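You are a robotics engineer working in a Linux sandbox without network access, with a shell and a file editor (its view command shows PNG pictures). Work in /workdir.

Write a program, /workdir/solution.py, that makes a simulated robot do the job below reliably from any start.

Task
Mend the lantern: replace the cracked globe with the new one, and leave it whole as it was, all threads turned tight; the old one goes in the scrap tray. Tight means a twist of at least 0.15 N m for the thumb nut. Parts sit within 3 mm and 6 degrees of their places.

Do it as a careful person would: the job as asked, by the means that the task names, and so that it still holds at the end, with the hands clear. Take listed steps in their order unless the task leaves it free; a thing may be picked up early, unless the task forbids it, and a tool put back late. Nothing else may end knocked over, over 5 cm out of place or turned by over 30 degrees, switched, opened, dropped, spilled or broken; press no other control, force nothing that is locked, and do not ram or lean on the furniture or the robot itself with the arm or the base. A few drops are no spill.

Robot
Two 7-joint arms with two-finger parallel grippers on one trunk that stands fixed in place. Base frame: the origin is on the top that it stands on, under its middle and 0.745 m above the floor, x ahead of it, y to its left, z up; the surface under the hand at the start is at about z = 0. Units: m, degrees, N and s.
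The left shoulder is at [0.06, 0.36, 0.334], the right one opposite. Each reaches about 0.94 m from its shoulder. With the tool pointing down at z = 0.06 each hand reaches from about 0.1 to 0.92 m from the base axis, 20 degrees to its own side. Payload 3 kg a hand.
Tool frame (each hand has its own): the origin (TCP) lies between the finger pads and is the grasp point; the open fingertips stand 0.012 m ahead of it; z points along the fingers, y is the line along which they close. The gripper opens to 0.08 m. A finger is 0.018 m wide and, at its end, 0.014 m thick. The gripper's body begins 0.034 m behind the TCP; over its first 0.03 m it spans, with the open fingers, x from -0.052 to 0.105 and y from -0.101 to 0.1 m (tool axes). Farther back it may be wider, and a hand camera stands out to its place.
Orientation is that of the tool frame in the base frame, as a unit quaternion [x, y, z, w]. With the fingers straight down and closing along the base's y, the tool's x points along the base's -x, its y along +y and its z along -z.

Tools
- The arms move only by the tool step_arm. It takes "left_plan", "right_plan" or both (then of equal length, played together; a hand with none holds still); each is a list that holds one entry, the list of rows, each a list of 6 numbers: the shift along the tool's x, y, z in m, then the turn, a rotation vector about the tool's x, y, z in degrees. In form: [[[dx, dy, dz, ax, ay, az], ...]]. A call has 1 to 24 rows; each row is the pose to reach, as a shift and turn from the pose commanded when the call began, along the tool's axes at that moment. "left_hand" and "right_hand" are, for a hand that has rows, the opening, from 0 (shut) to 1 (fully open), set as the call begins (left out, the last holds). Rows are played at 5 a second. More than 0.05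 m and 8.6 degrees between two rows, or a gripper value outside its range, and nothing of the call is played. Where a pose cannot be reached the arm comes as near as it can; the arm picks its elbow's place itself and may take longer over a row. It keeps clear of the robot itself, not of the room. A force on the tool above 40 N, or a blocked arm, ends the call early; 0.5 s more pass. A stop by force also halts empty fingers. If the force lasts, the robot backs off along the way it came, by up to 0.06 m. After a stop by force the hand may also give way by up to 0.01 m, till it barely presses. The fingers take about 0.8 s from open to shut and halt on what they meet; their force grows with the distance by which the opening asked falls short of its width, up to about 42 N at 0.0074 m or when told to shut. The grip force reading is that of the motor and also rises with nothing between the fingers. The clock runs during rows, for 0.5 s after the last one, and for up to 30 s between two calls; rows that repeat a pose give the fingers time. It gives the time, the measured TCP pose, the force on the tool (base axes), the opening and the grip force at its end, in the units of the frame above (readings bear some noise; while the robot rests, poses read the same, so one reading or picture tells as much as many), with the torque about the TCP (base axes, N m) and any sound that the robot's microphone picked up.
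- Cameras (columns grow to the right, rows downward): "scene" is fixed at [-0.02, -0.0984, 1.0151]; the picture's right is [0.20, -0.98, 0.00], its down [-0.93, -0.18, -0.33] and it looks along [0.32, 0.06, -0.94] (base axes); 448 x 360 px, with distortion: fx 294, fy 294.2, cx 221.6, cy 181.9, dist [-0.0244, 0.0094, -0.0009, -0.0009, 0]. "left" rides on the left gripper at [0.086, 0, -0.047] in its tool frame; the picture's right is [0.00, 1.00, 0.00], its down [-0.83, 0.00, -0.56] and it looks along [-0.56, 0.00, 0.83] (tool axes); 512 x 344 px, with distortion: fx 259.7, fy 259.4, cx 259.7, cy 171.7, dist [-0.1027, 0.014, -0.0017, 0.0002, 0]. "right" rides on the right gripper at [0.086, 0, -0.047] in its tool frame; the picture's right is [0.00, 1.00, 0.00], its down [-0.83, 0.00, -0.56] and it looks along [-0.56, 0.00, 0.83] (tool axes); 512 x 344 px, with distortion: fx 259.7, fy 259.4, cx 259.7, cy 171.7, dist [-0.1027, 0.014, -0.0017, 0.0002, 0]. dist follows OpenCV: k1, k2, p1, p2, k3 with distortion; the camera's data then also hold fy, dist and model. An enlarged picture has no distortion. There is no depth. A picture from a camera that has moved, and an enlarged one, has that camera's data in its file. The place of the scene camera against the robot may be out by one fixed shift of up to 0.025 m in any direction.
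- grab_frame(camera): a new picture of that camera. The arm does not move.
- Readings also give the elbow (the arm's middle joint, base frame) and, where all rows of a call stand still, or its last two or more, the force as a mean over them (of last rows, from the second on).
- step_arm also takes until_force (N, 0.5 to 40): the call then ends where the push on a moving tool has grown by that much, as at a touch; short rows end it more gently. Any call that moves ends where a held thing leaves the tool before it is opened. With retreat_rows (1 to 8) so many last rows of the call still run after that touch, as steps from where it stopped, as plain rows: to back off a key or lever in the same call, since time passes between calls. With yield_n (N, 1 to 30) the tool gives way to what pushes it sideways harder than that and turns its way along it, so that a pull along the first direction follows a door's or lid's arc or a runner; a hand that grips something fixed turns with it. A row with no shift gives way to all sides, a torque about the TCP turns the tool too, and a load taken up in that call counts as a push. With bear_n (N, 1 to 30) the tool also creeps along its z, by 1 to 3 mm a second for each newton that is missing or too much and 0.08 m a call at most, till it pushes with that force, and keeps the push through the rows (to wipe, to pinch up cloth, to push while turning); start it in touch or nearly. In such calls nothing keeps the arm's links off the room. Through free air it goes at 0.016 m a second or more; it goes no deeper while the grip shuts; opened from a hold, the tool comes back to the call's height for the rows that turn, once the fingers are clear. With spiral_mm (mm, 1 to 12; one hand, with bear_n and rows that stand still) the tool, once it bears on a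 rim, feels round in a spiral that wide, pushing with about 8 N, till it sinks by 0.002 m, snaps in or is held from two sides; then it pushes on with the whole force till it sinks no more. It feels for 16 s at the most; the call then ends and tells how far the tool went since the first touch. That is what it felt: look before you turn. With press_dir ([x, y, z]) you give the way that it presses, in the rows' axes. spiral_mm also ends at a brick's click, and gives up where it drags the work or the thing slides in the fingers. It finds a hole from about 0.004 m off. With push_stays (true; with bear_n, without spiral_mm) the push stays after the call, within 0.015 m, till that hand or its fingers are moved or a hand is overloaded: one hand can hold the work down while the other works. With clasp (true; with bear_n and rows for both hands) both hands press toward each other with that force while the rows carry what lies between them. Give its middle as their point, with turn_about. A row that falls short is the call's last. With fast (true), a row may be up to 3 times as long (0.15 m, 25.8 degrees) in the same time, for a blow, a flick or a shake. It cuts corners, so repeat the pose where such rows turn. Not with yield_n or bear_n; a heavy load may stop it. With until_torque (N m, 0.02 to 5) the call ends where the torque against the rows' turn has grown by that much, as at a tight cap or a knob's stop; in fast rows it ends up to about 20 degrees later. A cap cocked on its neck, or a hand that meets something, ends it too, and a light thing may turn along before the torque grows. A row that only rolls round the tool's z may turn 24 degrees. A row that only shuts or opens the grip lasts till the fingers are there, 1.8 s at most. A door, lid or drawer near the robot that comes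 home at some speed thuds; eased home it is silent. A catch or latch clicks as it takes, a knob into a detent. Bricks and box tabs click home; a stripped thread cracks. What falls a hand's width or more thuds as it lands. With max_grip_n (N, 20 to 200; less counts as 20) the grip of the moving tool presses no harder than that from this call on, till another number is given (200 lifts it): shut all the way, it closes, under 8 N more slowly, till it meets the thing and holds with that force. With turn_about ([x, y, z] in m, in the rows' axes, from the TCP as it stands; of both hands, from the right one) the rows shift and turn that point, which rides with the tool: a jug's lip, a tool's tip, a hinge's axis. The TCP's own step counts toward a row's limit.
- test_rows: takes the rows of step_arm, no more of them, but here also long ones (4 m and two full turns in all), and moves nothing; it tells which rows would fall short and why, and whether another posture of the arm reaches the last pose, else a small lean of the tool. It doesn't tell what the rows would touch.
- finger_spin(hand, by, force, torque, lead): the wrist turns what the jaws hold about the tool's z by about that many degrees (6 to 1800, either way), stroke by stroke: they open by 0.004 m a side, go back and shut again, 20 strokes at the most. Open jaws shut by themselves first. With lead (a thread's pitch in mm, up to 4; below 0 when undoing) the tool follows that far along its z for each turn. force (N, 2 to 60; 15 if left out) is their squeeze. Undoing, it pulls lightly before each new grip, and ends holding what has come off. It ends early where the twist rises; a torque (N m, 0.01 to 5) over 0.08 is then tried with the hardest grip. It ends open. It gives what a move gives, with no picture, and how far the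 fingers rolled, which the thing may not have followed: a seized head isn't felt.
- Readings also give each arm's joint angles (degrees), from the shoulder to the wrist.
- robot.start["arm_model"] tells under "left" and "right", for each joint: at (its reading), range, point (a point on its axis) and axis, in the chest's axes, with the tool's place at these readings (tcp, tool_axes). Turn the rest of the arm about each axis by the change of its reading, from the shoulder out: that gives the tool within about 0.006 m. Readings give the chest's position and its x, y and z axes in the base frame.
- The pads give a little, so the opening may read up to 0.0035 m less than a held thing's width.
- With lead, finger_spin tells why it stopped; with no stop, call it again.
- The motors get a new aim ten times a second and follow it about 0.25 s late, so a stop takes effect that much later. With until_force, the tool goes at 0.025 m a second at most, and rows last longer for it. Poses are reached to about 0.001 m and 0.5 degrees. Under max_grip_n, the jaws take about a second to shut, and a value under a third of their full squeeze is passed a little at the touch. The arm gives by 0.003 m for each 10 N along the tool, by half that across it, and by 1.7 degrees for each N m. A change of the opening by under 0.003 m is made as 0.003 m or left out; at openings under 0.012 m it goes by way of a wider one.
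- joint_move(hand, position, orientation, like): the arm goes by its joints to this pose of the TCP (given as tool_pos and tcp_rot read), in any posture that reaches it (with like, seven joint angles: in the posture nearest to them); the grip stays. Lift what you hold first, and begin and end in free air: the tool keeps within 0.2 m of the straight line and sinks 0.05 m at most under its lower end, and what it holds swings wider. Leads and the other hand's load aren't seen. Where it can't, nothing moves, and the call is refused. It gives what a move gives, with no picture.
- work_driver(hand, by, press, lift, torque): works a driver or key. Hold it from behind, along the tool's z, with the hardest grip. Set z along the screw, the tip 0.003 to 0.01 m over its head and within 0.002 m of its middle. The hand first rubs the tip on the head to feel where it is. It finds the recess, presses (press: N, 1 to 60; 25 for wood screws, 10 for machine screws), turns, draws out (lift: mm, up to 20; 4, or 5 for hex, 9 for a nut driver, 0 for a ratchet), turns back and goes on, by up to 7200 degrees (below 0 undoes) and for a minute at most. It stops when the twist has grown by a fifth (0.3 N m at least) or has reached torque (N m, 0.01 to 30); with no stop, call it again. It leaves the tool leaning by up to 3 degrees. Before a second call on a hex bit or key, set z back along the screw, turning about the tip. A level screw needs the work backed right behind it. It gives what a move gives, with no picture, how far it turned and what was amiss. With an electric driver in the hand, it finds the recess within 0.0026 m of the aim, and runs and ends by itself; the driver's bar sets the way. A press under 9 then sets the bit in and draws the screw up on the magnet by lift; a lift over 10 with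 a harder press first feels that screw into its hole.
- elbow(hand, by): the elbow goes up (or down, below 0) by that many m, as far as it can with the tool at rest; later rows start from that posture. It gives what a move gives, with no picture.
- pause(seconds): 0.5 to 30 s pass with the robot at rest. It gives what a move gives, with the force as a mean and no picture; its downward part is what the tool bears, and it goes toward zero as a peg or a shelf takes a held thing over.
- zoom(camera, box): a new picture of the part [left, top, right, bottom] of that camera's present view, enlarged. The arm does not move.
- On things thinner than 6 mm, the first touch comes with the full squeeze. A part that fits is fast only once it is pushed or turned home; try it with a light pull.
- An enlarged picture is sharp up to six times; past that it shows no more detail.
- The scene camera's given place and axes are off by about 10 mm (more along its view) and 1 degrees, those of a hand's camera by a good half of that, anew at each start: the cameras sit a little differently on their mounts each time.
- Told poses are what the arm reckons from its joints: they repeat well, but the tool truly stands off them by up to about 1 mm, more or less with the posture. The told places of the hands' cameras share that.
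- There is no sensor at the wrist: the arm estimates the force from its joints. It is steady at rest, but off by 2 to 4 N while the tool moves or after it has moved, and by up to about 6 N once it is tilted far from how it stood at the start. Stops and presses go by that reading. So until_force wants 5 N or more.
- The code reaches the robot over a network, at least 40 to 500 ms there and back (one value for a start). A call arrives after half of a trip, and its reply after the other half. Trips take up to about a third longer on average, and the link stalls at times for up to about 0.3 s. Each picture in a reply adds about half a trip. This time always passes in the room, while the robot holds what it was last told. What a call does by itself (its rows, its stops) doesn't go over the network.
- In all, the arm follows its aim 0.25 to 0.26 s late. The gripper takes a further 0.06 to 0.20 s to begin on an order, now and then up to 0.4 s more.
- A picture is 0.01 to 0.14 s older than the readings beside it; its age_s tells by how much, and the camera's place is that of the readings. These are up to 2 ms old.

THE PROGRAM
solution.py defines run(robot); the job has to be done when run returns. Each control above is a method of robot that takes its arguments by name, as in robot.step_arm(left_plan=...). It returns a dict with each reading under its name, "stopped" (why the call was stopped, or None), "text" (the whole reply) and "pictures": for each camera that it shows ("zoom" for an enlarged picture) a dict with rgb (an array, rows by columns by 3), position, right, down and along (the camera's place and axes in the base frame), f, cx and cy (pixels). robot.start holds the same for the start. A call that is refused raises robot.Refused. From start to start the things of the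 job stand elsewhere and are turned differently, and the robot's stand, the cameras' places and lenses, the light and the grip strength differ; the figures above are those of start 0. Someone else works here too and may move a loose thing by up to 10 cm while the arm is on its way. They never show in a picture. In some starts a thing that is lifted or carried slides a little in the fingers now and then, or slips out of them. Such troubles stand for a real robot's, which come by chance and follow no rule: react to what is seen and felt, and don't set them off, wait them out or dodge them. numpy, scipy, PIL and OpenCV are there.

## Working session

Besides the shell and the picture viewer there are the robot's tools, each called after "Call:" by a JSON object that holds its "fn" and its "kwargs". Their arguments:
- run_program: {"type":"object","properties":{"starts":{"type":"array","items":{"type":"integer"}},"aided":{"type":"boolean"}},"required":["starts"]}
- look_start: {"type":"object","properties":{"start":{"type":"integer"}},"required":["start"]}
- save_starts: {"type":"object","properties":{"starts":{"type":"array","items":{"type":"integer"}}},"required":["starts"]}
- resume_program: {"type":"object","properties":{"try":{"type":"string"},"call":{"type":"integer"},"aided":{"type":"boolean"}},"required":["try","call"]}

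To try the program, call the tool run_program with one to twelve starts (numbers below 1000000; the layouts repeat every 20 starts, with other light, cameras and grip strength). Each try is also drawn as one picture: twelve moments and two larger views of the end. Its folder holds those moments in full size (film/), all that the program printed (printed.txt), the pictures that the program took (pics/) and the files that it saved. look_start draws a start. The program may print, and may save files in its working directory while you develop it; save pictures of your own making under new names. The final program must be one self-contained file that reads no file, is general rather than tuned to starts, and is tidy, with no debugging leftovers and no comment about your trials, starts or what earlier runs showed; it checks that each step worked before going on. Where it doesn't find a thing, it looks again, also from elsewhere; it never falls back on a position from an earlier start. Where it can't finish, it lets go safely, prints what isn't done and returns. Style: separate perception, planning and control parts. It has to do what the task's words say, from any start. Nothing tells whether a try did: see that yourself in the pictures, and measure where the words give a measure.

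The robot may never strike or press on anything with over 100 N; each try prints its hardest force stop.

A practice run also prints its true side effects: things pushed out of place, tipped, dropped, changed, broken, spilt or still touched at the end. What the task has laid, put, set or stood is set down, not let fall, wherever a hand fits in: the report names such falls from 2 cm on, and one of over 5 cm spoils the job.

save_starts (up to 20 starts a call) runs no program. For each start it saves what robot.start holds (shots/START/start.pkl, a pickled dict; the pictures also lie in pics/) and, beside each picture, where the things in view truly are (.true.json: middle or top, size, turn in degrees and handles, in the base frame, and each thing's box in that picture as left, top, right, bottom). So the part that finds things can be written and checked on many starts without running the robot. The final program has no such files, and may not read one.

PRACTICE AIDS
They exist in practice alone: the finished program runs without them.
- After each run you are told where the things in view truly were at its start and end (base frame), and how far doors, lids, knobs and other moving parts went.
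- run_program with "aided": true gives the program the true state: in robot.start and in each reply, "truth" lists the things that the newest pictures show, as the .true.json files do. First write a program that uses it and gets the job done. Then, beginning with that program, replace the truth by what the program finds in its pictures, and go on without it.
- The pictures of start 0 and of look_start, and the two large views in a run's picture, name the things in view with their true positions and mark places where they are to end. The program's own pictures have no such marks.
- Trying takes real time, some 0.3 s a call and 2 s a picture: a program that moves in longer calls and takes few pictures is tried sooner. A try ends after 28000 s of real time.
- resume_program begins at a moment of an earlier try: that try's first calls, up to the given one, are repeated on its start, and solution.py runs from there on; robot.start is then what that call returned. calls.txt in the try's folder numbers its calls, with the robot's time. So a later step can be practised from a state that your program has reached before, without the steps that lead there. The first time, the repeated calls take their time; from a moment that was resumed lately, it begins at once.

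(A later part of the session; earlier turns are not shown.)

```bash
cd /workdir && sed -n 1,520p solution.py
```

```text
"""Change the globe of a lantern with two arms and their hand cameras.

Parts: measures of the things, perception, planning, control, and the job itself.
Lengths are in metres and angles in degrees, in the robot's base frame.
"""
import itertools
import math
from typing import NamedTuple

import cv2
import numpy as np
from scipy import ndimage
from scipy.optimize import least_squares
from scipy.spatial.transform import Rotation

# ======================================================================================
# Measures of the things
# ======================================================================================

POSTS = (0.048, -0.048)             # where the two posts stand, along the lantern's x axis
TANK_RADIUS, TANK_TOP, STUD_TOP = 0.06, 0.052, 0.141
NUT_RADIUS, NUT_BORE, NUT_BOSS, NUT_WHEEL, NUT_HEIGHT = 0.01253, 0.00325, 0.0065, 0.010, 0.014
NUT_TOP = 0.146                     # top of a tight nut
THREAD_PITCH, THREAD_LENGTH = 0.001, 0.006
TIGHT = 0.15                        # N m
DOME_RADIUS, KNOB_RADIUS, HOOD_HEIGHT, HOOD_TOP = 0.034, 0.0109, 0.041, 0.163
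GLOBE_RADIUS, GLOBE_BORE, GLOBE_HEIGHT, GLOBE_TOP = 0.028, 0.0246, 0.075, 0.127
SCRAP_SIZE, SCRAP_RIM, TRAY_FLOOR = np.array([0.17, 0.15]), 0.03, 0.004
STAND_TOP, STAND_LEAN = 0.265, 0.3  # of the leaflet's stand, whose face leans away from the robot

# A finger as blocks between cross sections: (tool z, half width, span outward from the pad).
FINGER_PARTS = [[(0.013, 0.010, (-0.0005, 0.011)), (-0.009, 0.011, (-0.0005, 0.017))],
                [(-0.007, 0.011, (0.003, 0.017)), (-0.034, 0.012, (0.008, 0.028))]]

FINGERTIP, PALM = 0.012, 0.034      # ahead of the TCP and behind it

UP = np.array([0.0, 0.0, 1.0])


class Trouble(Exception):
    """A step did not work."""


class Slip(Trouble):
    """A part has left the fingers."""


def at(xy, z):
    return np.array([xy[0], xy[1], z], float)


def heading(angle):
    return np.array([math.cos(math.radians(angle)), math.sin(math.radians(angle))])


def bearing(vector):
    return math.degrees(math.atan2(vector[1], vector[0]))


def length(vector):
    return float(np.linalg.norm(vector))


def limited(vector, most):
    return vector * min(1.0, most / (length(vector) + 1e-12))


def wrap(angle, period=360.0):
    return (angle + period / 2) % period - period / 2


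def rotation(vector):
    return Rotation.from_rotvec(vector, degrees=True).as_matrix()


def tool_axes(yaw, pitch=0.0):
    """Fingers down. At yaw 0 the camera rides on the -x side; pitch swings the fingers to that side."""
    return rotation([0, 0, yaw]) @ np.diag([-1.0, 1.0, -1.0]) @ rotation([0, pitch, 0])


class Pose(NamedTuple):
    position: np.ndarray
    axes: np.ndarray

    def __matmul__(self, other):
        return Pose(self.carry(other.position), self.axes @ other.axes)

    def carry(self, points):
        return self.position + np.asarray(points) @ self.axes.T

    def inverse(self):
        return Pose(-self.position @ self.axes, self.axes.T)

    def changed(self, change, frame):
        """Shifted along the axes of a frame, and turned about them."""
        return Pose(self.position + frame @ change[:3], rotation(frame @ change[3:]) @ self.axes)

    @property
    def yaw(self):
        return bearing(self.axes[:, 0])

    @property
    def tilt(self):
        return math.degrees(math.acos(min(1.0, self.axes[2, 2])))


def upright(position, yaw=0.0):
    return Pose(np.array(position, float), rotation([0, 0, yaw]))


def circle(centre, radius):
    return centre + radius * np.array([at(heading(angle), 0) for angle in range(0, 360, 15)])


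# ======================================================================================
# Perception
# ======================================================================================

class View:
    """One picture with the place of its camera, which rides on a tool (the carrier) whose fingers are gap apart."""

    def __init__(self, picture, carrier, mount, gap):
        self.rgb = np.asarray(picture["rgb"], np.float32)
        self.height, self.width = self.rgb.shape[:2]
        self.focal = np.array([picture["f"], picture.get("fy", picture["f"])], float)
        self.middle = np.array([picture["cx"], picture["cy"]], float)
        self.dist = np.array(picture.get("dist", np.zeros(5)), float)
        self.carrier = carrier
        self.smooth = cv2.GaussianBlur(self.rgb, (0, 0), 0.7)
        self.place(mount)
        self.clear = np.ones((self.height, self.width), np.uint8)
        for side in (-1, 1):
            for part in FINGER_PARTS:
                corners = [[x * half, side * (gap / 2 + y), z] for z, half, ys in part for x in (-1, 1) for y in ys]
                self.block(carrier.carry(corners))

    def block(self, corners):
        """Leaves out the part of the picture that a convex thing covers."""
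        cv2.fillConvexPoly(self.clear, cv2.convexHull(self.project(corners).round().astype(np.int32)), 0)

    def place(self, mount):
        self.origin, self.axes = self.carrier @ mount

    def project(self, points):
        local = (np.asarray(points) - self.origin) @ self.axes
        flat = np.clip(local[..., :2] / np.maximum(local[..., 2:], 1e-3), -1.7, 1.7)
        x, y = flat[..., 0], flat[..., 1]
        k1, k2, p1, p2, k3 = self.dist
        r2 = x * x + y * y
        gain = 1 + r2 * (k1 + r2 * (k2 + r2 * k3))
        bent = np.stack([x * gain + 2 * p1 * x * y + p2 * (r2 + 2 * x * x),
                         y * gain + p1 * (r2 + 2 * y * y) + 2 * p2 * x * y], -1)
        return self.middle + self.focal * bent

    def holds(self, pixels, margin=2):
        u, v = pixels[..., 0], pixels[..., 1]
        inside = (u > margin) & (u < self.width - 1 - margin) & (v > margin) & (v < self.height - 1 - margin)
        return inside & (self.clear[np.where(inside, v, 0).astype(int), np.where(inside, u, 0).astype(int)] > 0)

    def sample(self, pixels, image=None):
        pixels = pixels.astype(np.float32)
        return cv2.remap(self.rgb if image is None else image, pixels[..., 0], pixels[..., 1],
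                         cv2.INTER_LINEAR, borderMode=cv2.BORDER_REPLICATE)

    def pixel_size(self, point):
        return float((point - self.origin) @ self.axes[:, 2] / self.focal[0])


def edge_field(rgb, seen):
    """Edges as (cos, sin) of twice their normal's angle; the length is near 1 at clear edges of any contrast."""
    logs = cv2.GaussianBlur(np.log(rgb + 12), (0, 0), 0.9)
    gx, gy = cv2.Sobel(logs, cv2.CV_32F, 1, 0) / 8, cv2.Sobel(logs, cv2.CV_32F, 0, 1) / 8
    weight = cv2.erode(seen.astype(np.uint8), np.ones((5, 5), np.uint8)) / ((gx * gx + gy * gy).sum(-1) + 0.0015)
    return np.dstack([(gx * gx - gy * gy).sum(-1) * weight, (2 * gx * gy).sum(-1) * weight])


class Plan:
    """A view redrawn as from straight above, true to scale for all that lies at height z."""

    def __init__(self, view, xy, z, reach, cell):
        steps = np.arange(-round(reach / cell), round(reach / cell) + 1) * cell
        self.cell = cell
        self.points = np.stack(np.broadcast_arrays(xy[0] + steps[None, :], xy[1] + steps[:, None], z), -1)
        pixels = view.project(self.points)
        blur = 0.4 * cell / max(view.pixel_size(at(xy, z)), 1e-5)
        self.rgb = view.sample(pixels, cv2.GaussianBlur(view.rgb, (0, 0), min(blur, 6)) if blur > 0.6 else None)
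        self.seen = view.holds(pixels)
        self.edges = edge_field(self.rgb, self.seen)

    def ring_score(self, radius):
        """For each cell, how well edges follow a circle round it: about 0.8 for a whole clean one."""
        radius = radius / self.cell
        y, x = np.mgrid[-int(radius + 3):int(radius + 3) + 1, -int(radius + 3):int(radius + 3) + 1].astype(np.float32)
        distance = np.hypot(x, y) + 1e-6
        kernel = np.exp(-0.5 * ((distance - radius) / 0.7) ** 2)
        kernel /= kernel.sum() * distance ** 2
        return (cv2.filter2D(self.edges[..., 0], -1, kernel * (x * x - y * y), borderType=cv2.BORDER_CONSTANT)
                + cv2.filter2D(self.edges[..., 1], -1, kernel * 2 * x * y, borderType=cv2.BORDER_CONSTANT))

    def peaks(self, score, count=1, apart=0.01):
        """The best places of a score map, as (score, point)."""
        size = 2 * int(apart / self.cell / 2) + 1
        rows, columns = np.nonzero(score >= ndimage.maximum_filter(score, max(size, 3)))
        order = np.argsort(-score[rows, columns])[:count]
        return [(float(score[rows[i], columns[i]]), self.points[rows[i], columns[i]].copy()) for i in order]


class Shape:
    """A rigid thing in its own frame.

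    rings: level circular edges (x, z, radius), or arcs (x, z, radius, from, to).
    bodies: turned parts (x, [(z, radius), ...]), which hide what lies behind them and show their outlines.
    lines: straight edges (start, end).
    """

    def __init__(self, rings=(), bodies=(), lines=(), spacing=0.001):
        self.rings, self.profiles, points, tangents = list(rings), list(bodies), [], []
        for x, z, radius, *arc in rings:
            first, last = np.radians(arc or (0, 360))
            angles = np.linspace(first, last, round((last - first) * np.clip(radius / spacing, 4, 20)), endpoint=False)
            points.append(np.c_[x + radius * np.cos(angles), radius * np.sin(angles), 0 * angles + z])
            tangents.append(np.c_[-np.sin(angles), np.cos(angles), 0 * angles])
        for start, end in np.array(lines):
            points.append(np.linspace(start, end, round(length(end - start) / spacing)))
            tangents.append(0 * points[-1] + (end - start) / length(end - start))
        self.points, self.tangents = np.concatenate(points), np.concatenate(tangents)
        self.bodies = [(np.array([x, 0, 0]), *np.array(profile).T) for x, profile in bodies]
        self.spacing = spacing

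    def outline(self, eye):
        """Points and tangents of the edges that an eye at this place faces."""
        points, tangents = [self.points], [self.tangents]
        for foot, heights, radii in self.bodies:
            z = np.arange(heights[0] + self.spacing, heights[-1] - self.spacing / 2, self.spacing)
            radius = np.interp(z, heights, radii)
            slope = (np.interp(z + 1e-5, heights, radii) - radius) / 1e-5
            cosine = (radius + slope * (eye[2] - z)) / (length((eye - foot)[:2]) + 1e-9)
            z, radius, slope, cosine = (values[np.abs(cosine) < 0.95] for values in (z, radius, slope, cosine))
            for side in (-1, 1):
                angles = math.radians(bearing(eye - foot)) + side * np.arccos(cosine)
                points.append(foot + np.c_[radius * np.cos(angles), radius * np.sin(angles), z])
                along = np.cross(np.c_[np.cos(angles), np.sin(angles), -slope], eye - points[-1])
                tangents.append(along / np.linalg.norm(along, axis=1, keepdims=True))
        return np.concatenate(points), np.concatenate(tangents)

    def hides(self, points, eye, margin=-0.0004):
        """Which of the points lie behind one of the bodies."""
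        hidden = np.zeros(len(points), bool)
        for foot, heights, radii in self.bodies:
            z = np.linspace(heights[0] + 0.0003, heights[-1] - 0.0003, 3 + round((heights[-1] - heights[0]) / 0.003))
            part = (z - points[:, 2:]) / (eye[2] - points[:, 2:])
            crossing = (points - foot)[:, None, :2] + part[..., None] * (eye - points)[:, None, :2]
            hidden |= ((np.linalg.norm(crossing, axis=-1) < np.interp(z, heights, radii) + margin) & (part > 0)).any(1)
        return hidden


class Sighting:
    """A shape's pose, fitted to the edges in one view.

    spread: how far the pose may be out, as shifts along and turns about the axes of frame.
    covers: things (shape, pose in this shape's frame) that hide parts of it.
    """

    def __init__(self, view, shape, pose, spread, frame=np.eye(3), covers=()):
        self.view, self.shape, self.pose, self.frame, self.covers = view, shape, pose, frame, covers
        self.spread, self.support = np.array(spread, float), 0.0

    @property
    def position(self):
        return self.pose.position

    @property
    def good(self):
        return self.support > 0.55

    @property
    def distinct(self):
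        """Whether its edges stand out from the picture's grain."""
        view = self.view
        before, after = (view.sample((self.edges + side * self.normals)[None], view.smooth) for side in (-1, 1))
        steps = [np.median(np.linalg.norm(step, axis=-1)) for step in (after - before, view.smooth[:, 2:] - view.smooth[:, :-2])]
        return steps[0] > 3 * steps[1]

    def outline(self, pose):
        """The points of the shape's visible edges, in its own frame, with their normals in the picture."""
        eye = pose.inverse().carry(self.view.origin)
        points, tangents = self.shape.outline(eye)
        hidden = self.shape.hides(points, eye)
        for shape, place in self.covers:
            inverse = place.inverse()
            hidden |= shape.hides(inverse.carry(points), inverse.carry(eye), 0.0012)
        points, tangents = points[~hidden], tangents[~hidden]
        along = self.view.project(pose.carry(points + 1e-4 * tangents)) - self.view.project(pose.carry(points))
        return points, along[:, ::-1] * [1, -1] / (np.linalg.norm(along, axis=1, keepdims=True) + 1e-9)

    def search(self, reach, steps):
        """Tries all changes of the pose on a grid, and keeps the one whose outline lies best on edges."""
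        view = self.view
        ranges = [step * np.arange(-round(far / step), round(far / step) + 1) for far, step in zip(reach, steps)]
        shifts = np.array(list(itertools.product(*ranges[:3]))) @ self.frame.T
        blur = max(0.5, 0.35 * steps[0] / view.pixel_size(self.position))
        field = cv2.GaussianBlur(edge_field(view.rgb, view.clear), (0, 0), blur)
        field[[0, -1]] = field[:, [0, -1]] = 0
        found = []
        for turn in itertools.product(*ranges[3:]):
            pose = self.pose.changed(np.r_[0, 0, 0, turn], self.frame)
            points, normals = self.outline(pose)
            every = 1 + len(points) // 200
            points, (nx, ny) = points[::every], normals[::every].T
            edges = view.sample(view.project(pose.carry(points) + shifts[:, None]), field)
            scores = (edges * np.c_[nx * nx - ny * ny, 2 * nx * ny]).sum(-1).mean(-1)
            found.append((scores.max(), Pose(pose.position + shifts[scores.argmax()], pose.axes)))
        self.pose = max(found, key=lambda item: item[0])[1]
        return self

    def home_in(self, reach, rise, turn):
        """Searches on finer and finer grids of place, height and yaw."""
        finest = max(1.5 * self.view.pixel_size(self.position), 0.0006)
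        step = None
        while step != finest:
            step = max(finest, reach / 10)
            angle = math.degrees(step / POSTS[0])
            self.search((reach, reach, rise, 0, 0, turn), (step, step, 2.5 * step, 1, 1, angle))
            reach, rise, turn = 2 * step, min(rise, 2.5 * step), min(turn, 2 * angle)

    def match(self, span):
        """Pairs each point of the outline with the best edge within span pixels. Returns how many are in view."""
        points, normals = self.outline(self.pose)
        pixels = self.view.project(self.pose.carry(points))
        seen = self.view.holds(pixels, span + 1)
        if seen.sum() < 20:
            self.points, self.normals, self.edges = points[:0], normals[:0], pixels[:0]
            return 0
        points, normals, pixels = points[seen], normals[seen], pixels[seen]
        steps = np.arange(-span - 1.5, span + 1.51, 0.25)
        profile = self.view.sample(pixels[:, None] + normals[:, None] * steps[None, :, None], self.view.smooth)
        slope = 4 * np.linalg.norm(ndimage.gaussian_filter1d(profile, 2.0, axis=1, order=1, mode="nearest"), axis=-1)
        slope, steps = slope[:, 6:-6], steps[6:-6]
        before, peak, after = slope[:, :-2], slope[:, 1:-1], slope[:, 2:]
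        merit = peak * ((peak > before) & (peak >= after) & (peak > 1.5)) * np.exp(-(steps[1:-1] / span) ** 2)
        best = np.arange(len(points)), merit.argmax(1)
        shift = steps[1:-1][best[1]] + 0.125 * (before - after)[best] / np.minimum((before - 2 * peak + after)[best], -1e-6)
        found = merit[best] > 0
        self.points, self.normals, self.edges = points[found], normals[found], (pixels + normals * shift[:, None])[found]
        return len(points)

    def errors(self, pose):
        """By how many pixels the outline misses its edges at a pose."""
        return ((self.view.project(pose.carry(self.points)) - self.edges) * self.normals).sum(1)

    def fit(self):
        start, change, self.support = self.pose, np.zeros(6), 0.0
        wide = [span for span in (16, 8) if span * self.view.pixel_size(self.position) < 0.0013]
        for span in wide + [4, 2.5, 1.5]:
            count = self.match(span)
            if len(self.points) < 20:
                return self
            for _ in range(4):
                errors = self.errors(start.changed(change * self.spread, self.frame))
                slopes = np.stack([self.errors(start.changed((change + nudge) * self.spread, self.frame)) - errors
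                                   for nudge in 0.01 * np.eye(6)], 1) / 0.01
                weighted = slopes.T / (1 + (errors / (0.2 * span)) ** 2)
                change -= np.linalg.solve(weighted @ slopes + np.eye(6), weighted @ errors + change)
            self.pose = start.changed(change * self.spread, self.frame)
        self.support = float(np.sum(np.abs(self.errors(self.pose)) < 0.7) / count)
        return self


class Mount:
    """How a hand camera truly sits on its tool."""

    SPREAD = np.array([0.006, 0.006, 0.01, 0.6, 0.6, 0.6])

    def __init__(self, told):
        self.told, self.error, self.proven = told, np.zeros(6), False

    def pose(self, error=None):
        return self.told.changed(self.error if error is None else error, self.told.axes)

    def learn(self, sightings, guess):
        """Fits the mount to sightings of a thing that stands on the table. Returns its pose and the worst view's misfit."""
        spread = np.r_[self.SPREAD, 0.05, 0.05, 0.0001, 0.02, 0.02, 5.0]

        def misses(p):
            pose, result = guess.changed(p[6:], np.eye(3)), []
            for sighting in sightings:
                sighting.view.place(self.pose(p[:6]))
                result.append(sighting.errors(pose) * sighting.view.pixel_size(pose.position))
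            return result

        def cost(p, softness):
            return np.r_[softness * np.arcsinh(np.concatenate(misses(p * spread)) / softness) / 0.001, p]

        values = np.r_[self.error, np.zeros(6)] / spread
        for softness in (0.003, 0.0003):
            values = least_squares(cost, values, args=(softness,), max_nfev=20).x
        values *= spread
        self.error = values[:6]
        return guess.changed(values[6:], np.eye(3)), max(float(np.median(np.abs(errors))) for errors in misses(values))


# A part's shape has its origin in the middle of its top, the base's in the middle of its foot.
NUT_FACE = Shape(rings=[(0, 0, NUT_RADIUS), (0, 0, NUT_BORE)], spacing=0.00065)
NUT_SHAPE = Shape(rings=NUT_FACE.rings + [(0, -NUT_WHEEL, NUT_RADIUS)],
                  bodies=[(0, [(-NUT_WHEEL, NUT_RADIUS), (0, NUT_RADIUS)])], spacing=0.00065)
NUT_SIDE = Shape(rings=[(0, 0, NUT_RADIUS), (0, -NUT_WHEEL, NUT_RADIUS), (0, -NUT_HEIGHT, NUT_BOSS)],
                 bodies=NUT_SHAPE.profiles + [(0, [(-NUT_HEIGHT, NUT_BOSS), (-NUT_WHEEL, NUT_BOSS)])], spacing=0.00065)
GLOBE_SHAPE = Shape(rings=[(0, 0, GLOBE_BORE), (0, -0.001, GLOBE_RADIUS), (0, 0.001 - GLOBE_HEIGHT, GLOBE_RADIUS)],
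                    bodies=[(0, [(0.001 - GLOBE_HEIGHT, GLOBE_RADIUS), (-0.001, GLOBE_RADIUS)])], spacing=0.0015)
HOOD_SHAPE = Shape(
    rings=[(x, z, 0.011, outward - 130, outward + 130) for x, outward in zip(POSTS, (0, 180)) for z in (-0.031, -0.036)]
    + [(x, -0.031, 0.0036) for x in POSTS] + [(0, -0.036, DOME_RADIUS, first, first + 140) for first in (20, 200)]
    + [(0, -0.002, KNOB_RADIUS), (0, 0, 0.009)],
    bodies=[(0, [(0.0203 * math.sin(angle) - 0.036, DOME_RADIUS * math.cos(angle)) for angle in np.linspace(0, 1.2, 9)]),
            (0, [(-0.017, KNOB_RADIUS), (-0.002, KNOB_RADIUS), (0, 0.009)])]
    + [(x, [(-0.036, 0.011), (-0.031, 0.011)]) for x in POSTS],
    lines=[((x * 0.034, y, -0.031), (x * 0.04, y, -0.031)) for x in (-1, 1) for y in (-0.0089, 0.0089)])
BASE_SHAPE = Shape(
    rings=[(0, 0.0592, 0.033), (0, 0.0592, 0.0303), (0, 0.0473, 0.0595)]
    + [(x, z, radius) for x in POSTS for z, radius in ((0.127, 0.0059), (STUD_TOP, 0.002))],
    bodies=[(x, [(low, radius), (high, radius)])
            for x in POSTS for low, high, radius in ((0.056, 0.127, 0.0059), (0.127, 0.1385, 0.003))])


class Kind(NamedTuple):
    """What parts of one kind share."""
    shape: Shape
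    height: float
    radius: float       # of its footprint
    width: float        # between the fingers that hold it
    grip: float         # TCP over its top when it is held
    opening: float
    squeeze: float      # N
    hover: float        # over its place on the lantern while it is lined up
    round: bool


NUT = Kind(NUT_SHAPE, NUT_HEIGHT, NUT_RADIUS, 0.024, 0.001, 0.036, 200, 0.016, True)
UPTURNED_NUT = NUT._replace(height=NUT_WHEEL, grip=0.0045)    # its top is then the face that the boss stands on
HOOD = Kind(HOOD_SHAPE, HOOD_HEIGHT, 0.059, 0.021, -0.003, 0.04, 200, 0.03, False)
GLOBE = Kind(GLOBE_SHAPE, GLOBE_HEIGHT, GLOBE_RADIUS, 0.056, -0.011, 0.074, 20, 0.02, True)


class Part:
    """A part of the lantern, with what is known of it."""

    def __init__(self, name, kind, material, x, top):
        self.name, self.kind, self.shape, self.material = name, kind, kind.shape, material
        self.seat = np.array([x, 0, top])   # its top's place on the lantern
        self.rise = 0.0                     # of a nut, up its thread
        self.twist = 0.0                    # the most that a nut has taken while it was tightened
        self.pose = None                    # where it stands while it is loose
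        self.lying = None                   # the pose of a globe or a nut that has fallen on its side
        self.in_hand = None                 # its pose in the tool's frame while it is held
        self.yaw = None                     # of the tool that set it down

    def count(self, turn):
        """Follows a nut up its thread by some degrees."""
        self.rise = float(np.clip(self.rise + THREAD_PITCH * turn / 360, 0, THREAD_LENGTH))

    def hull(self, pose, margin=0.003):
        """Points round all of it."""
        return pose.carry(np.concatenate([circle(-UP * z, self.kind.radius + margin) for z in (-0.002, self.kind.height + 0.002)]))


class Lantern:
    """The base, with the parts that are on it."""

    name = "lantern"

    def __init__(self, parts):
        self.pose, self.parts = None, list(parts)

    def place(self, part):
        return self.pose @ upright(part.seat + UP * part.rise)

    def model(self, kinds=(NUT,)):
        """The base as one shape with the parts of some kinds; and the other parts, which have play, as covers."""
        rings, bodies, covers = list(BASE_SHAPE.rings), list(BASE_SHAPE.profiles), []
        for part in self.parts:
            x, _, top = part.seat + UP * part.rise
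            if part.kind in kinds:
                rings += [(x + aside, top + z, *rest) for aside, z, *rest in part.shape.rings]
                bodies += [(x + aside, [(top + z, radius) for z, radius in profile]) for aside, profile in part.shape.profiles]
            else:
                covers.append((part.shape, upright(part.seat)))
        return Shape(rings, bodies), covers


def ramp(values, zero, one):
    return np.clip((values - zero) / (one - zero), 0, 1)


def table_colour(views):
    """The colour of the table's wood, which fills most of what a camera sees near the robot."""
    plans = [Plan(view, view.origin, 0.0, 0.2, 0.005) for view in views]
    logs = np.log(np.concatenate([plan.rgb[plan.seen] for plan in plans]) + 6)
    warmth = logs[:, 0] - logs[:, 2]
    return np.median(logs[warmth > np.median(warmth)], 0)


def materials(rgb, wood):
    """For each pixel, from 0 to 1, how much it looks like each material. Colours count against the wood's."""
    logs = np.log(cv2.GaussianBlur(rgb, (0, 0), 0.8) + 6) - wood.astype(np.float32)
    warm, green, light = logs[..., 0] - logs[..., 2], logs[..., 1] - logs[..., 0], logs.mean(-1)
    paint = ramp(green, 0.27, 0.38)
    grey, dark = ramp(warm, -0.2, -0.31) * (1 - paint), ramp(light, -0.35, -0.6)
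    return {"paint": paint, "brass": ramp(warm, 0.25, 0.5), "yellow": ramp(warm + green, 0.17, 0.3),
            "grey": grey, "black": grey * dark, "white": grey * (1 - dark),
            "floor": ramp(warm, -0.34, -0.26) * ramp(warm, 0.3, 0.2) * ramp(light, -0.95, -0.75) * (1 - paint)}


class Survey:
    """What several views from above show of the table, on one grid."""

    CELL = 0.004

    def __init__(self, views, wood):
        self.views, self.materials = views, [materials(view.rgb, wood) for view in views]
        self.grid = np.stack(np.meshgrid(np.arange(-0.05, 0.7, self.CELL), np.arange(-0.72, 0.72, self.CELL)), -1)
```

```bash
cd /workdir && sed -n 520,1000p solution.py
```

```text
        self.grid = np.stack(np.meshgrid(np.arange(-0.05, 0.7, self.CELL), np.arange(-0.72, 0.72, self.CELL)), -1)

    def layers(self, material, z):
        """For each view: the material that lies behind each cell at height z, and whether the cell is in view."""
        points = np.dstack([self.grid, np.full(self.grid.shape[:2], z)])
        for view, found in zip(self.views, self.materials):
            pixels = view.project(points)
            seen = view.holds(pixels).astype(np.float32)
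            yield view.sample(pixels, found[material]) * seen, seen

    def share(self, material, z, outer, inner=0.0):
        """The material's share of a disc or ring round each cell, as a mean over the views."""
        steps = np.arange(-round(outer / self.CELL), round(outer / self.CELL) + 1) * self.CELL
        distance = np.hypot(steps[:, None], steps[None, :])
        kernel = ((distance <= outer) & (distance >= inner)).astype(np.float32)
        amount, seen = map(sum, zip(*self.layers(material, z)))
        return cv2.filter2D(amount, -1, kernel) / np.maximum(cv2.filter2D(seen, -1, kernel), kernel.sum())

    def best(self, score, least, apart=0.06, count=3):
        rows, columns = np.nonzero((score >= ndimage.maximum_filter(score, int(2 * apart / self.CELL))) & (score > least))
        order = np.argsort(-score[rows, columns])[:count]
        return [self.grid[rows[i], columns[i]] for i in order]

    def nearest(self, xy):
        return min(self.views, key=lambda view: length(view.origin[:2] - xy))

    def lanterns(self):
        """Likely places of the lantern, the best first: a green disc with bare table round it."""
        return self.best(self.share("paint", 0.04, TANK_RADIUS) * self.share("floor", 0.04, 0.095, 0.07), 0.1)

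    def white_globes(self):
        """Likely places of an upright white globe: a white column with a round rim on top."""
        white = np.minimum(self.share("white", 0.07, GLOBE_RADIUS), self.share("white", 0.035, GLOBE_RADIUS))
        found = []
        for xy in self.best(white * self.share("floor", 0.05, 0.06, 0.042), 0.2, 0.035, 60):
            top = at(xy, GLOBE_HEIGHT)
            plan = Plan(self.nearest(xy), xy, GLOBE_HEIGHT, 0.055, 0.001)
            rim = [np.minimum(plan.ring_score(k * GLOBE_RADIUS), plan.ring_score(k * GLOBE_BORE)) for k in (0.96, 1, 1.04)]
            found += plan.peaks(np.max(rim, 0) * (np.linalg.norm(plan.points - top, axis=-1) < 0.02))
        return [point[:2] for score, point in sorted(found, key=lambda item: -item[0]) if score > 0.65]

    def scrap_tray(self):
        """The black tray's middle and the bearing of its long side, or None."""
        amount, seen = map(sum, zip(*self.layers("black", SCRAP_RIM * 0.7)))
        black = (amount > 0.5 * np.maximum(seen, 1)).astype(np.uint8)
        black = cv2.morphologyEx(black, cv2.MORPH_OPEN, np.ones((3, 3), np.uint8))
        found = []
        for outline in cv2.findContours(black, cv2.RETR_EXTERNAL, cv2.CHAIN_APPROX_SIMPLE)[0]:
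            middle, sides, angle = cv2.minAreaRect(outline)
            misfit = np.abs(np.sort(sides)[::-1] * self.CELL - SCRAP_SIZE).max()
            if misfit < 0.03 and cv2.contourArea(cv2.convexHull(outline)) > 0.75 * sides[0] * sides[1]:
                found.append((misfit, self.grid[0, 0] + self.CELL * np.array(middle), angle + 90 * (sides[1] > sides[0])))
        return min(found, key=lambda item: item[0])[1:] if found else None

    def blobs(self, material, z, radius):
        """Likely places of a small thing of one material."""
        return self.best(self.share(material, z, radius) * (1 - self.share(material, z, 3.2 * radius, 2.4 * radius)), 0.3, 0.03, 6)

    def stand_room(self):
        """For each cell, how far off the foot of the leaflet's stand is: the white that covers the far table."""
        votes = np.zeros(self.grid.shape[:2])
        for amount, seen in self.layers("white", 0.0):
            white = cv2.morphologyEx((amount > 0.6).astype(np.uint8), cv2.MORPH_OPEN, np.ones((2, 2), np.uint8))
            covered = np.zeros_like(white)
            for outline in cv2.findContours(white, cv2.RETR_EXTERNAL, cv2.CHAIN_APPROX_SIMPLE)[0]:
                if cv2.contourArea(outline) * self.CELL ** 2 > 0.0015 and self.grid[0, outline[..., 0].max(), 0] > 0.55:
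                    cv2.fillConvexPoly(covered, cv2.convexHull(outline), 1)
            votes += np.where(covered, 1, -seen)
        return self.CELL * ndimage.distance_transform_edt(votes <= 0)

    def even_room(self):
        """For each cell, how far the bare and even surface reaches round it."""
        points = np.dstack([self.grid, np.zeros(self.grid.shape[:2])])
        even, nearness = np.zeros(points.shape[:2], bool), np.full(points.shape[:2], np.inf)
        for view, found in zip(self.views, self.materials):
            pixels, distance = view.project(points), np.linalg.norm(points - view.origin, axis=-1)
            better = view.holds(pixels) & (distance < nearness)
            bare = (view.sample(pixels, unevenness(view)) < 1) & (view.sample(pixels, found["floor"]) > 0.5)
            even[better], nearness[better] = bare[better], distance[better]
        return self.CELL * ndimage.distance_transform_edt(even)

    def read(self, image, xy):
        """A map's values at places on the table."""
        cells = np.round((np.asarray(xy) - self.grid[0, 0]) / self.CELL).astype(int)
        return image[np.clip(cells[..., 1], 0, image.shape[0] - 1), np.clip(cells[..., 0], 0, image.shape[1] - 1)]


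def unevenness(view):
    """Above 1 at the edges of things on the table, below 1 for wood grain and soft shadows."""
    millimetre = 0.001 / view.pixel_size(view.origin + view.axes[:, 2] * view.origin[2])
    light = np.log(view.rgb.mean(-1) + 6)
    return np.abs(cv2.GaussianBlur(light, (0, 0), 2.7 * millimetre) - cv2.GaussianBlur(light, (0, 0), 8 * millimetre)) / 0.04


def share_of(view, wood, material, centre, radius):
    """A material's share of what the view shows of a level disc; None where it shows less than half of it."""
    plan = Plan(view, centre, centre[2], radius, 0.002)
    disc = np.linalg.norm(plan.points - centre, axis=-1) <= radius
    seen = disc & plan.seen
    return float(materials(plan.rgb, wood)[material][seen].mean()) if seen.sum() > 0.5 * disc.sum() else None


def shows_boss(view, top):
    """Whether a loose nut lies upside down: its top is plain, but the other face has a boss round the bore."""
    plan = Plan(view, top, top[2], 0.014, 0.00025)
    light, radius = np.log(plan.rgb[..., :2] + 12), np.linalg.norm(plan.points - top, axis=-1)
    detail = np.abs(cv2.GaussianBlur(light, (0, 0), 1.5) - cv2.GaussianBlur(light, (0, 0), 3.0)).mean(-1)
    ring = plan.seen & (radius > 0.0055) & (radius < 0.0098)
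    return np.mean(detail[ring] > 0.025) > 0.05


def sight(view, shape, guess, reach, rise=0.0, turn=0.0, lean=0.15, covers=()):
    """Finds a thing at rest whose place may be out by reach, its height by rise and its yaw by turn."""
    spread = (0.003, 0.003, max(rise, 0.0004), lean, lean, 3.0 if turn else 0.0)
    found = []
    for share in (0, 0.4, 1):
        sighting = Sighting(view, shape, guess, spread, covers=covers)
        if share:
            sighting.home_in(share * reach, share * rise, share * turn)
        found.append(sighting.fit())
        if sighting.support > 0.85:
            break
    return max(found, key=lambda sighting: sighting.support)


def sight_lying(view, kind, xy):
    """Finds a globe or a nut that lies on its side near xy, whichever way it points."""
    shape, period = (GLOBE_SHAPE, 180) if kind is GLOBE else (NUT_SIDE, 360)
    end = Pose(np.array([kind.height / 2, 0, 0]), rotation([0, 90, 0]))
    guesses = [upright(at(xy, kind.radius + TRAY_FLOOR / 2), yaw) @ end for yaw in range(0, period, 20)]
    return max((sight(view, shape, guess, 0.025, 0.001, 10, 0.5) for guess in guesses), key=lambda sighting: sighting.support)


def sight_held(view, part):
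    """Finds a part between the fingers; it may have slid, turned, and swung about the line along which they close."""
    spin = 0 if part.kind.round else 1
    spread, steps = (0.002, 0.0005, 0.003, 0.3, 3.0, 3.0 * spin), (0.001, 1, 0.0007, 1, 1.5, 1.5)
    found = []
    for searches in ([], [(0, 0, 0.014, 0, 0, 24 * spin)], [(0.006, 0, 0.01, 0, 12, 0), (0.002, 0, 0.002, 0, 0, 12 * spin)]):
        sighting = Sighting(view, part.shape, view.carrier @ part.in_hand, spread, view.carrier.axes)
        for reach in searches:
            sighting.search(reach, steps)
        found.append((sighting.fit().support - 0.03 * len(searches), sighting))
    return max(found, key=lambda item: item[0])[1]


# ======================================================================================
# Planning
# ======================================================================================

CLEAR = 0.2                             # TCP height at which empty fingers pass over the lantern
NEAR_REACH, FAR_REACH = 0.29, 0.83      # from an arm's shoulder, with the fingers down
WRIST_RANGE, WRIST_LENGTH = (-205.0, 115.0), 0.21
SHOULDER_ROOM = 0.21                    # a low hand keeps this far from the other arm's shoulder
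PARKING = (0.12, 0.6), (-0.42, 0.42)    # the x and y between which parts are set down
LEAN = 15.0                             # of a hand that has no room upright
LYING_PITCHES = (-25.0, 50.0)           # at these the hand clears the table, and also after a quarter turn

# Points of the hand's body, on two levels, of the wrist and of a fingertip, in the tool's frame.
HAND_POINTS = np.array([[x, y, z] for x in np.arange(-0.05, 0.116, 0.015) for y in np.linspace(-0.1, 0.1, 15)
                        for z in (-PALM, -PALM - 0.08) if x < 0.045 or abs(y) < 0.045])
WRIST_POINTS = np.concatenate([circle(-UP * back, 0.06) for back in (0.16, WRIST_LENGTH, 0.28)])
FINGER_POINTS = np.array([[x, y, FINGERTIP] for x in (-0.01, 0.01) for y in (0, 0.017)])


class Obstacle(NamedTuple):
    xy: np.ndarray
    radius: float
    top: float


def reach_margin(arm, places):
    """How far inside the arm's reach the worst of the places lies."""
    distances = [length(np.asarray(xy)[:2] - arm.shoulder) for xy in places]
    return min(min(distances) - NEAR_REACH, FAR_REACH - max(distances))


def crampedness(arm, xy):
    """By how much a place is too near to the ends of the arm's reach, or to the other arm's shoulder, for comfort."""
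    return max(0.04 - reach_margin(arm, [xy]), 0) + max(0.25 - length(xy - arm.other_shoulder), 0)


def within_reach(arm, position):
    """The nearest position that the arm reaches."""
    far = FAR_REACH - 0.3 * max(position[2] - 0.2, 0)
    distance = np.clip(length(position[:2] - arm.shoulder), NEAR_REACH + 0.01, far)
    return at(arm.shoulder + distance * heading(arm.azimuth(position)), position[2])


def wrist_angle(arm, xy, yaw):
    return arm.side * (yaw - arm.azimuth(xy))


def usable_yaws(arm, xy, yaw=0.0, period=30.0, swing=10.0):
    """The yaws, a period apart, that the wrist can take at xy with swing to spare, the easiest first."""
    low, high = WRIST_RANGE
    yaws = yaw + period * np.arange(-round(720 / period), round(720 / period) + 1)
    yaws = [one for one in yaws if low + swing < wrist_angle(arm, xy, one) < high - swing]
    return sorted(yaws, key=lambda one: abs(wrist_angle(arm, xy, one) - (low + high) / 2))


def nearest_yaw(arm, xy, yaw=0.0, period=30.0):
    return min(usable_yaws(arm, xy, yaw, period), key=lambda one: abs(one - arm.yaw))


def viewpoint(arm, point, yaw, above, back=0.02):
    """A TCP position above a point, set back so that the fingers do not hide it."""
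    return within_reach(arm, point + UP * above - back * tool_axes(yaw)[:, 0])


def half_stroke(rise):
    """How far to either side fingers on a nut can swing before they meet the hood's dome."""
    return float(np.clip(33 + 3500 * rise, 33, 48))


def pitch_in_hand(part):
    """The tool's pitch at which a held part is upright."""
    axis = part.in_hand.axes[:, 2]
    return math.degrees(math.atan2(axis[0], -axis[2]))


def yaw_in_hand(part):
    """The yaw of a held part, less that of the tool."""
    return bearing(tool_axes(0, pitch_in_hand(part)) @ part.in_hand.axes[:, 0])


def askew(part):
    """Whether a part sits too crookedly in the fingers to be fitted."""
    return abs(pitch_in_hand(part)) > 10 or (not part.kind.round and abs(wrap(yaw_in_hand(part) + 90, 180)) > 40)


def carrying_pose(part, position, yaw):
    """The tool's (position, yaw, pitch) that holds a part upright with its top at a position."""
    pitch = pitch_in_hand(part)
    return position - tool_axes(yaw, pitch) @ part.in_hand.position, yaw, pitch


def grip_position(kind, top, pitch=0.0):
    """Where the TCP takes a part; leaning fingers reach lower with one corner."""
    return top + UP * (kind.grip + 0.009 * abs(math.radians(pitch)))


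def lying_grips(arm, pose):
    """Ways to take a lying globe by either end, as (its pose with that end for its top, TCP position, yaw, pitch)."""
    ends = pose, pose @ Pose(-UP * GLOBE_HEIGHT, rotation([180, 0, 0]))
    return [(end, end.carry(UP * GLOBE.grip) + UP * 0.001, yaw, pitch) for pitch in LYING_PITCHES for end in ends
            for yaw in usable_yaws(arm, end.position, bearing(pitch * end.axes[:, 2]), 360, 0)]


def hand_points(position, yaw, pitch=0.0, opening=0.08):
    finger = FINGER_POINTS + [0, opening / 2, 0]
    return Pose(position, tool_axes(yaw, pitch)).carry(np.concatenate([HAND_POINTS, WRIST_POINTS, finger, finger * [1, -1, 1]]))


class Table:
    """Room on the table, as a survey shows it."""

    def __init__(self, survey):
        self.survey, self.even, self.stand = survey, survey.even_room(), survey.stand_room()

    def stand_gap(self, points):
        """How far some points stay from the leaflet's stand."""
        points = points[points[:, 2] < STAND_TOP + 0.01]
        return self.survey.read(self.stand, points[:, :2] - points[:, 2:] * [STAND_LEAN, 0]).min(initial=1.0)

    def clearance(self, points, obstacles):
        gaps = [np.linalg.norm(points[points[:, 2] < one.top + 0.005, :2] - one.xy, axis=1).min(initial=1.0) - one.radius
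                for one in obstacles]
        return min(gaps + [self.stand_gap(points) - 0.01])

    def grips(self, arm, kind, top, yaws, pitch, obstacles):
        """Those of the yaws that leave the hand room round a part, as (cost, yaw), the best first."""
        found = []
        for yaw in yaws:
            points = hand_points(grip_position(kind, top, pitch), yaw, pitch, kind.opening)
            room = self.clearance(points, obstacles)
            low = points[(points[:, 2] < SCRAP_RIM) & (np.linalg.norm(points - top, axis=1) > 0.03)]
            rim_room = self.survey.read(self.even, low[:, :2]).min(initial=0.01)
            if room > 0.004:
                wrist = top - WRIST_LENGTH * tool_axes(yaw, pitch)[:, 2]
                cost = 5 * max(0.04 - room, 0) + 15 * (0.01 - rim_room) + 10 * max(0.02 - reach_margin(arm, [wrist]), 0)
                found.append((cost + abs(wrist_angle(arm, top, yaw) + 45) / 1500, yaw))
        return sorted(found)

    def hemmed_in(self, arm, xy, home):
        """The share of the table round xy from which a part that strayed there would be hard for both arms to take."""
        points = np.concatenate([circle(at(xy, 0), radius)[:, :2] for radius in (0.04, 0.07, 0.1)])
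        own, other, trunk, lantern = (np.linalg.norm(points - one, axis=1) for one in (arm.shoulder, arm.other_shoulder, 0, home))
        reached = sum((near > NEAR_REACH) & (near < FAR_REACH) & (far > SHOULDER_ROOM) for near, far in ((own, other), (other, own)))
        free = (trunk > PARKING[0][0]) & (lantern > 2 * TANK_RADIUS) & (self.survey.read(self.stand, points) > 0.045)
        return 1 - np.mean(free & (reached > 0))

    def resting_spots(self, arms, kind, pitch, home, obstacles):
        """Bare places in reach of the arms where the first can set a part down, as (xy, yaw), the best first."""
        grid = self.survey.grid[::4, ::4].reshape(-1, 2)
        low, high = np.transpose(PARKING)
        places, spots = [], []
        for xy in grid[np.all((grid > low) & (grid < high), 1)]:
            margin = min(reach_margin(arm, [xy]) for arm in arms)
            room = min([self.survey.read(self.even, xy)] + [length(xy - one.xy) - one.radius for one in obstacles])
            room -= max(kind.radius, kind.opening / 2)
            if min(margin - 0.02, room - 0.005, self.survey.read(self.stand, xy) - 0.06) > 0:
                way = self.stand_gap(np.linspace(at(home, CLEAR), at(xy, CLEAR), 12))
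                cost = 0.3 * length(xy - home) + 4 * max(0.03 - room, 0) + 5 * max(0.14 - way, 0)
                cost += 3 * max(crampedness(arm, xy) for arm in arms) + 1.5 * self.hemmed_in(arms[0], xy, home)
                places.append((cost, xy))
        for cost, xy in sorted(places, key=lambda place: place[0])[:80]:
            yaws = usable_yaws(arms[0], xy, swing=30)
            best = self.grips(arms[0], kind, at(xy, kind.height), yaws, pitch, obstacles)[:1]
            spots += [(cost + more, xy, yaw) for more, yaw in best]
        return [spot[1:] for spot in sorted(spots, key=lambda spot: spot[0])]


# ======================================================================================
# Control
# ======================================================================================

# Postures, as joint angles.
READY = [5, -30, 0, 125, 0, 115, 0]             # fingers down, in front of the shoulder
OFFERING = [20, -20, -2, 143, 100, 74, -35]     # fingers toward the other hand, one over the other
ACCEPTING = [24, -23, -9, 143, 91, 72, 59]      # fingers toward the other hand, side by side


class Arm:
    """One arm with its gripper and camera. A pose is a TCP position with a yaw and a pitch (see tool_axes)."""

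    def __init__(self, robot, name):
        self.robot, self.name, self.reply = robot, name, robot.start
        self.side = 1 if name == "left" else -1
        self.model, self.chest = robot.start["arm_model"][name], np.array(robot.start["chest position"])
        self.shoulder = (self.chest + self.model["point"][0])[:2]
        self.other_shoulder = self.shoulder * [1, -1]
        self.lens = robot.start["pictures"][name]
        camera_axes = Rotation.from_matrix(np.c_[self.lens["right"], self.lens["down"], self.lens["along"]]).as_matrix()
        self.mount = Mount(self.pose.inverse() @ Pose(np.array(self.lens["position"]), camera_axes))
        self.wood = None        # the table's colour in this camera
        self.table = self.held = None
        self.take_over()

    def reading(self, key):
        return self.reply[f"{self.name}_{key}"]

    @property
    def pose(self):
        return Pose(np.array(self.reading("tool_pos")), Rotation.from_quat(self.reading("tcp_rot")).as_matrix())

    @property
    def gap(self):
        return self.reading("finger_gap")

    @property
    def force(self):
        return np.array(self.reading("ft_force"))

    @property
    def twist(self):
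        return self.reading("ft_torque")[2]

    @property
    def hang(self):
        """How far the fingers, or what they hold, reach below the TCP."""
        return self.held.in_hand.position[2] + self.held.kind.height if self.held else FINGERTIP

    def azimuth(self, position):
        return bearing(position[:2] - self.shoulder)

    def take_over(self):
        """Takes the measured pose for the commanded one, after a call that ended elsewhere than asked."""
        self.aim, self.aim_axes = self.pose
        rough = self.azimuth(self.aim) + self.side * self.reading("joint angles")[6]
        self.yaw = rough + wrap(bearing(self.aim_axes[:, 1]) - 90 - rough)
        self.pitch = math.degrees(math.asin(np.clip(self.aim_axes[2, 0], -1, 1)))

    def path(self, goals, step, turn):
        """Poses, one for each row, along straight lines through the goals."""
        poses, last = [], np.r_[self.aim, self.yaw, self.pitch]
        for goal in goals:
            change = goal - last
            near = min(length(pose[:2] - self.other_shoulder) for pose in (last, goal)) < 0.25
            rows = max(length(change[:3]) / min(step, 0.018 if near else 1), length(change[3:]) / turn)
            poses += list(np.linspace(last, goal, 1 + max(1, math.ceil(rows - 1e-6)))[1:])
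            last = goal
        return poses

    def rows(self, poses):
        shifts = [self.aim_axes.T @ (pose[:3] - self.aim) for pose in poses]
        turns = [Rotation.from_matrix(self.aim_axes.T @ tool_axes(*pose[3:])).as_rotvec(degrees=True) for pose in poses]
        turns = [turn * (1 - 360 / length(turn)) if abs(pose[3] - self.yaw) > 180 else turn for pose, turn in zip(poses, turns)]
        return [[float(value) for value in np.r_[shift, turn]] for shift, turn in zip(shifts, turns)]

    def goal(self, position=None, yaw=None, pitch=None):
        return np.r_[self.aim if position is None else position,
                     self.yaw if yaw is None else yaw, self.pitch if pitch is None else pitch]

    def play(self, poses, opening=None, **options):
        """Plays poses as rows. Returns why it stopped early, or None."""
        if opening is not None:
            options[f"{self.name}_hand"] = float(np.clip(opening / 0.08, 0, 1))
        while poses:
            count = next((i for i, pose in enumerate(poses[:24]) if abs(pose[3] - self.yaw) > 150), 24)
            part, poses = poses[:count], poses[count:]
            self.reply = self.robot.step_arm(**{f"{self.name}_plan": [self.rows(part)]}, **options)
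            options.pop(f"{self.name}_hand", None)
            self.aim, (self.yaw, self.pitch) = part[-1][:3].copy(), part[-1][3:]
            self.aim_axes = tool_axes(self.yaw, self.pitch)
            stop = self.reply["stopped"] or next((key for key in self.reply if "out of reach" in key), None)
            if stop:
                self.take_over()
            if self.held and ("left the tool" in str(stop) or not self.holds(self.held)):
                raise Slip(f"the {self.held.name} slipped out of the fingers")
            if stop:
                return stop
        return None

    def move(self, *goals, step=0.045, turn=8.0, wait=0, settle=0, **options):
        poses = self.path(goals, step, turn)
        return self.play([self.goal()] * wait + poses + poses[-1:] * settle, **options)

    def trim(self):
        """In free air: learns from the measured pose where the commanded one truly is."""
        position, axes = self.pose
        self.aim = self.aim + 0.7 * (position - self.aim)
        slant = Rotation.from_matrix(self.aim_axes.T @ axes).as_rotvec(degrees=True)
        self.aim_axes = self.aim_axes @ rotation(0.5 * slant)

    def grip(self, opening, **options):
        """Moves the fingers alone, and gives them time even if they start late."""
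        options.update({f"{self.name}_plan": [[[0.0] * 6] * 6], f"{self.name}_hand": min(opening / 0.08, 1.0)})
        self.reply = self.robot.step_arm(**options)
        if self.reply["stopped"]:
            self.take_over()

    def shut_on(self, part):
        """Shuts the fingers on a part. Returns whether they hold it."""
        self.grip(0.0, max_grip_n=part.kind.squeeze)
        return self.holds(part)

    def look(self, points=None):
        """A picture from the hand camera; enlarged round the given points."""
        if points is None:
            picture = self.robot.grab_frame(camera=self.name)["pictures"][self.name]
        else:
            whole = View(self.lens, self.pose, self.mount.pose(), self.gap)
            pixels, size = whole.project(points), np.array([whole.width, whole.height])
            low, high = np.clip(pixels.min(0), 0, size), np.clip(pixels.max(0), 0, size)
            half = size * np.clip(np.max((high - low) / size), 0.2, 1.0) / 2
            middle = np.clip((low + high) / 2, half, size - half)
            box = [int(round(value)) for value in np.r_[middle - half, middle + half]]
            picture = self.robot.zoom(camera=self.name, box=box)["pictures"]["zoom"]
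        return View(picture, self.pose, self.mount.pose(), self.gap)

    def posture(self, angles):
        """Goes by the joints to a posture."""
        position, axes = np.array(self.model["tcp"]), np.array(self.model["tool_axes"])
        for joint in reversed(range(7)):
            turn = rotation(np.array(self.model["axis"][joint]) * (angles[joint] - self.model["at"][joint]))
            position, axes = self.model["point"][joint] + turn @ (position - self.model["point"][joint]), turn @ axes
        self.reply = self.robot.joint_move(hand=self.name, position=(self.chest + position).tolist(),
                                           orientation=Rotation.from_matrix(axes).as_quat().tolist(),
                                           like=[float(angle) for angle in angles])
        self.take_over()

    def reaches(self, goals):
        reply = self.robot.test_rows(**{f"{self.name}_plan": [self.rows(goals)]})
        return not any("fall short" in key for key in reply)

    def go(self, *goals, **options):
        """A move that has to arrive."""
        stop = self.move(*goals, **options)
        if stop:
            raise Trouble(f"the {self.name} arm was stopped: {stop}")

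    def holds(self, part):
        return abs(self.gap - part.kind.width) < 0.004

    def legs(self, position, yaw, pitch, height):
        """Goals that lead to a pose: up to the height, across with room for the shoulder, and down."""
        height = max(height, min(self.aim[2], position[2]))
        first, last = self.goal(at(self.aim, max(height, self.aim[2]))), self.goal(at(position, max(height, position[2])), yaw, pitch)
        middle = (first + last) / 2
        middle[:2] = self.shoulder + heading(self.azimuth(middle)) * max(length(middle[:2] - self.shoulder), NEAR_REACH)
```

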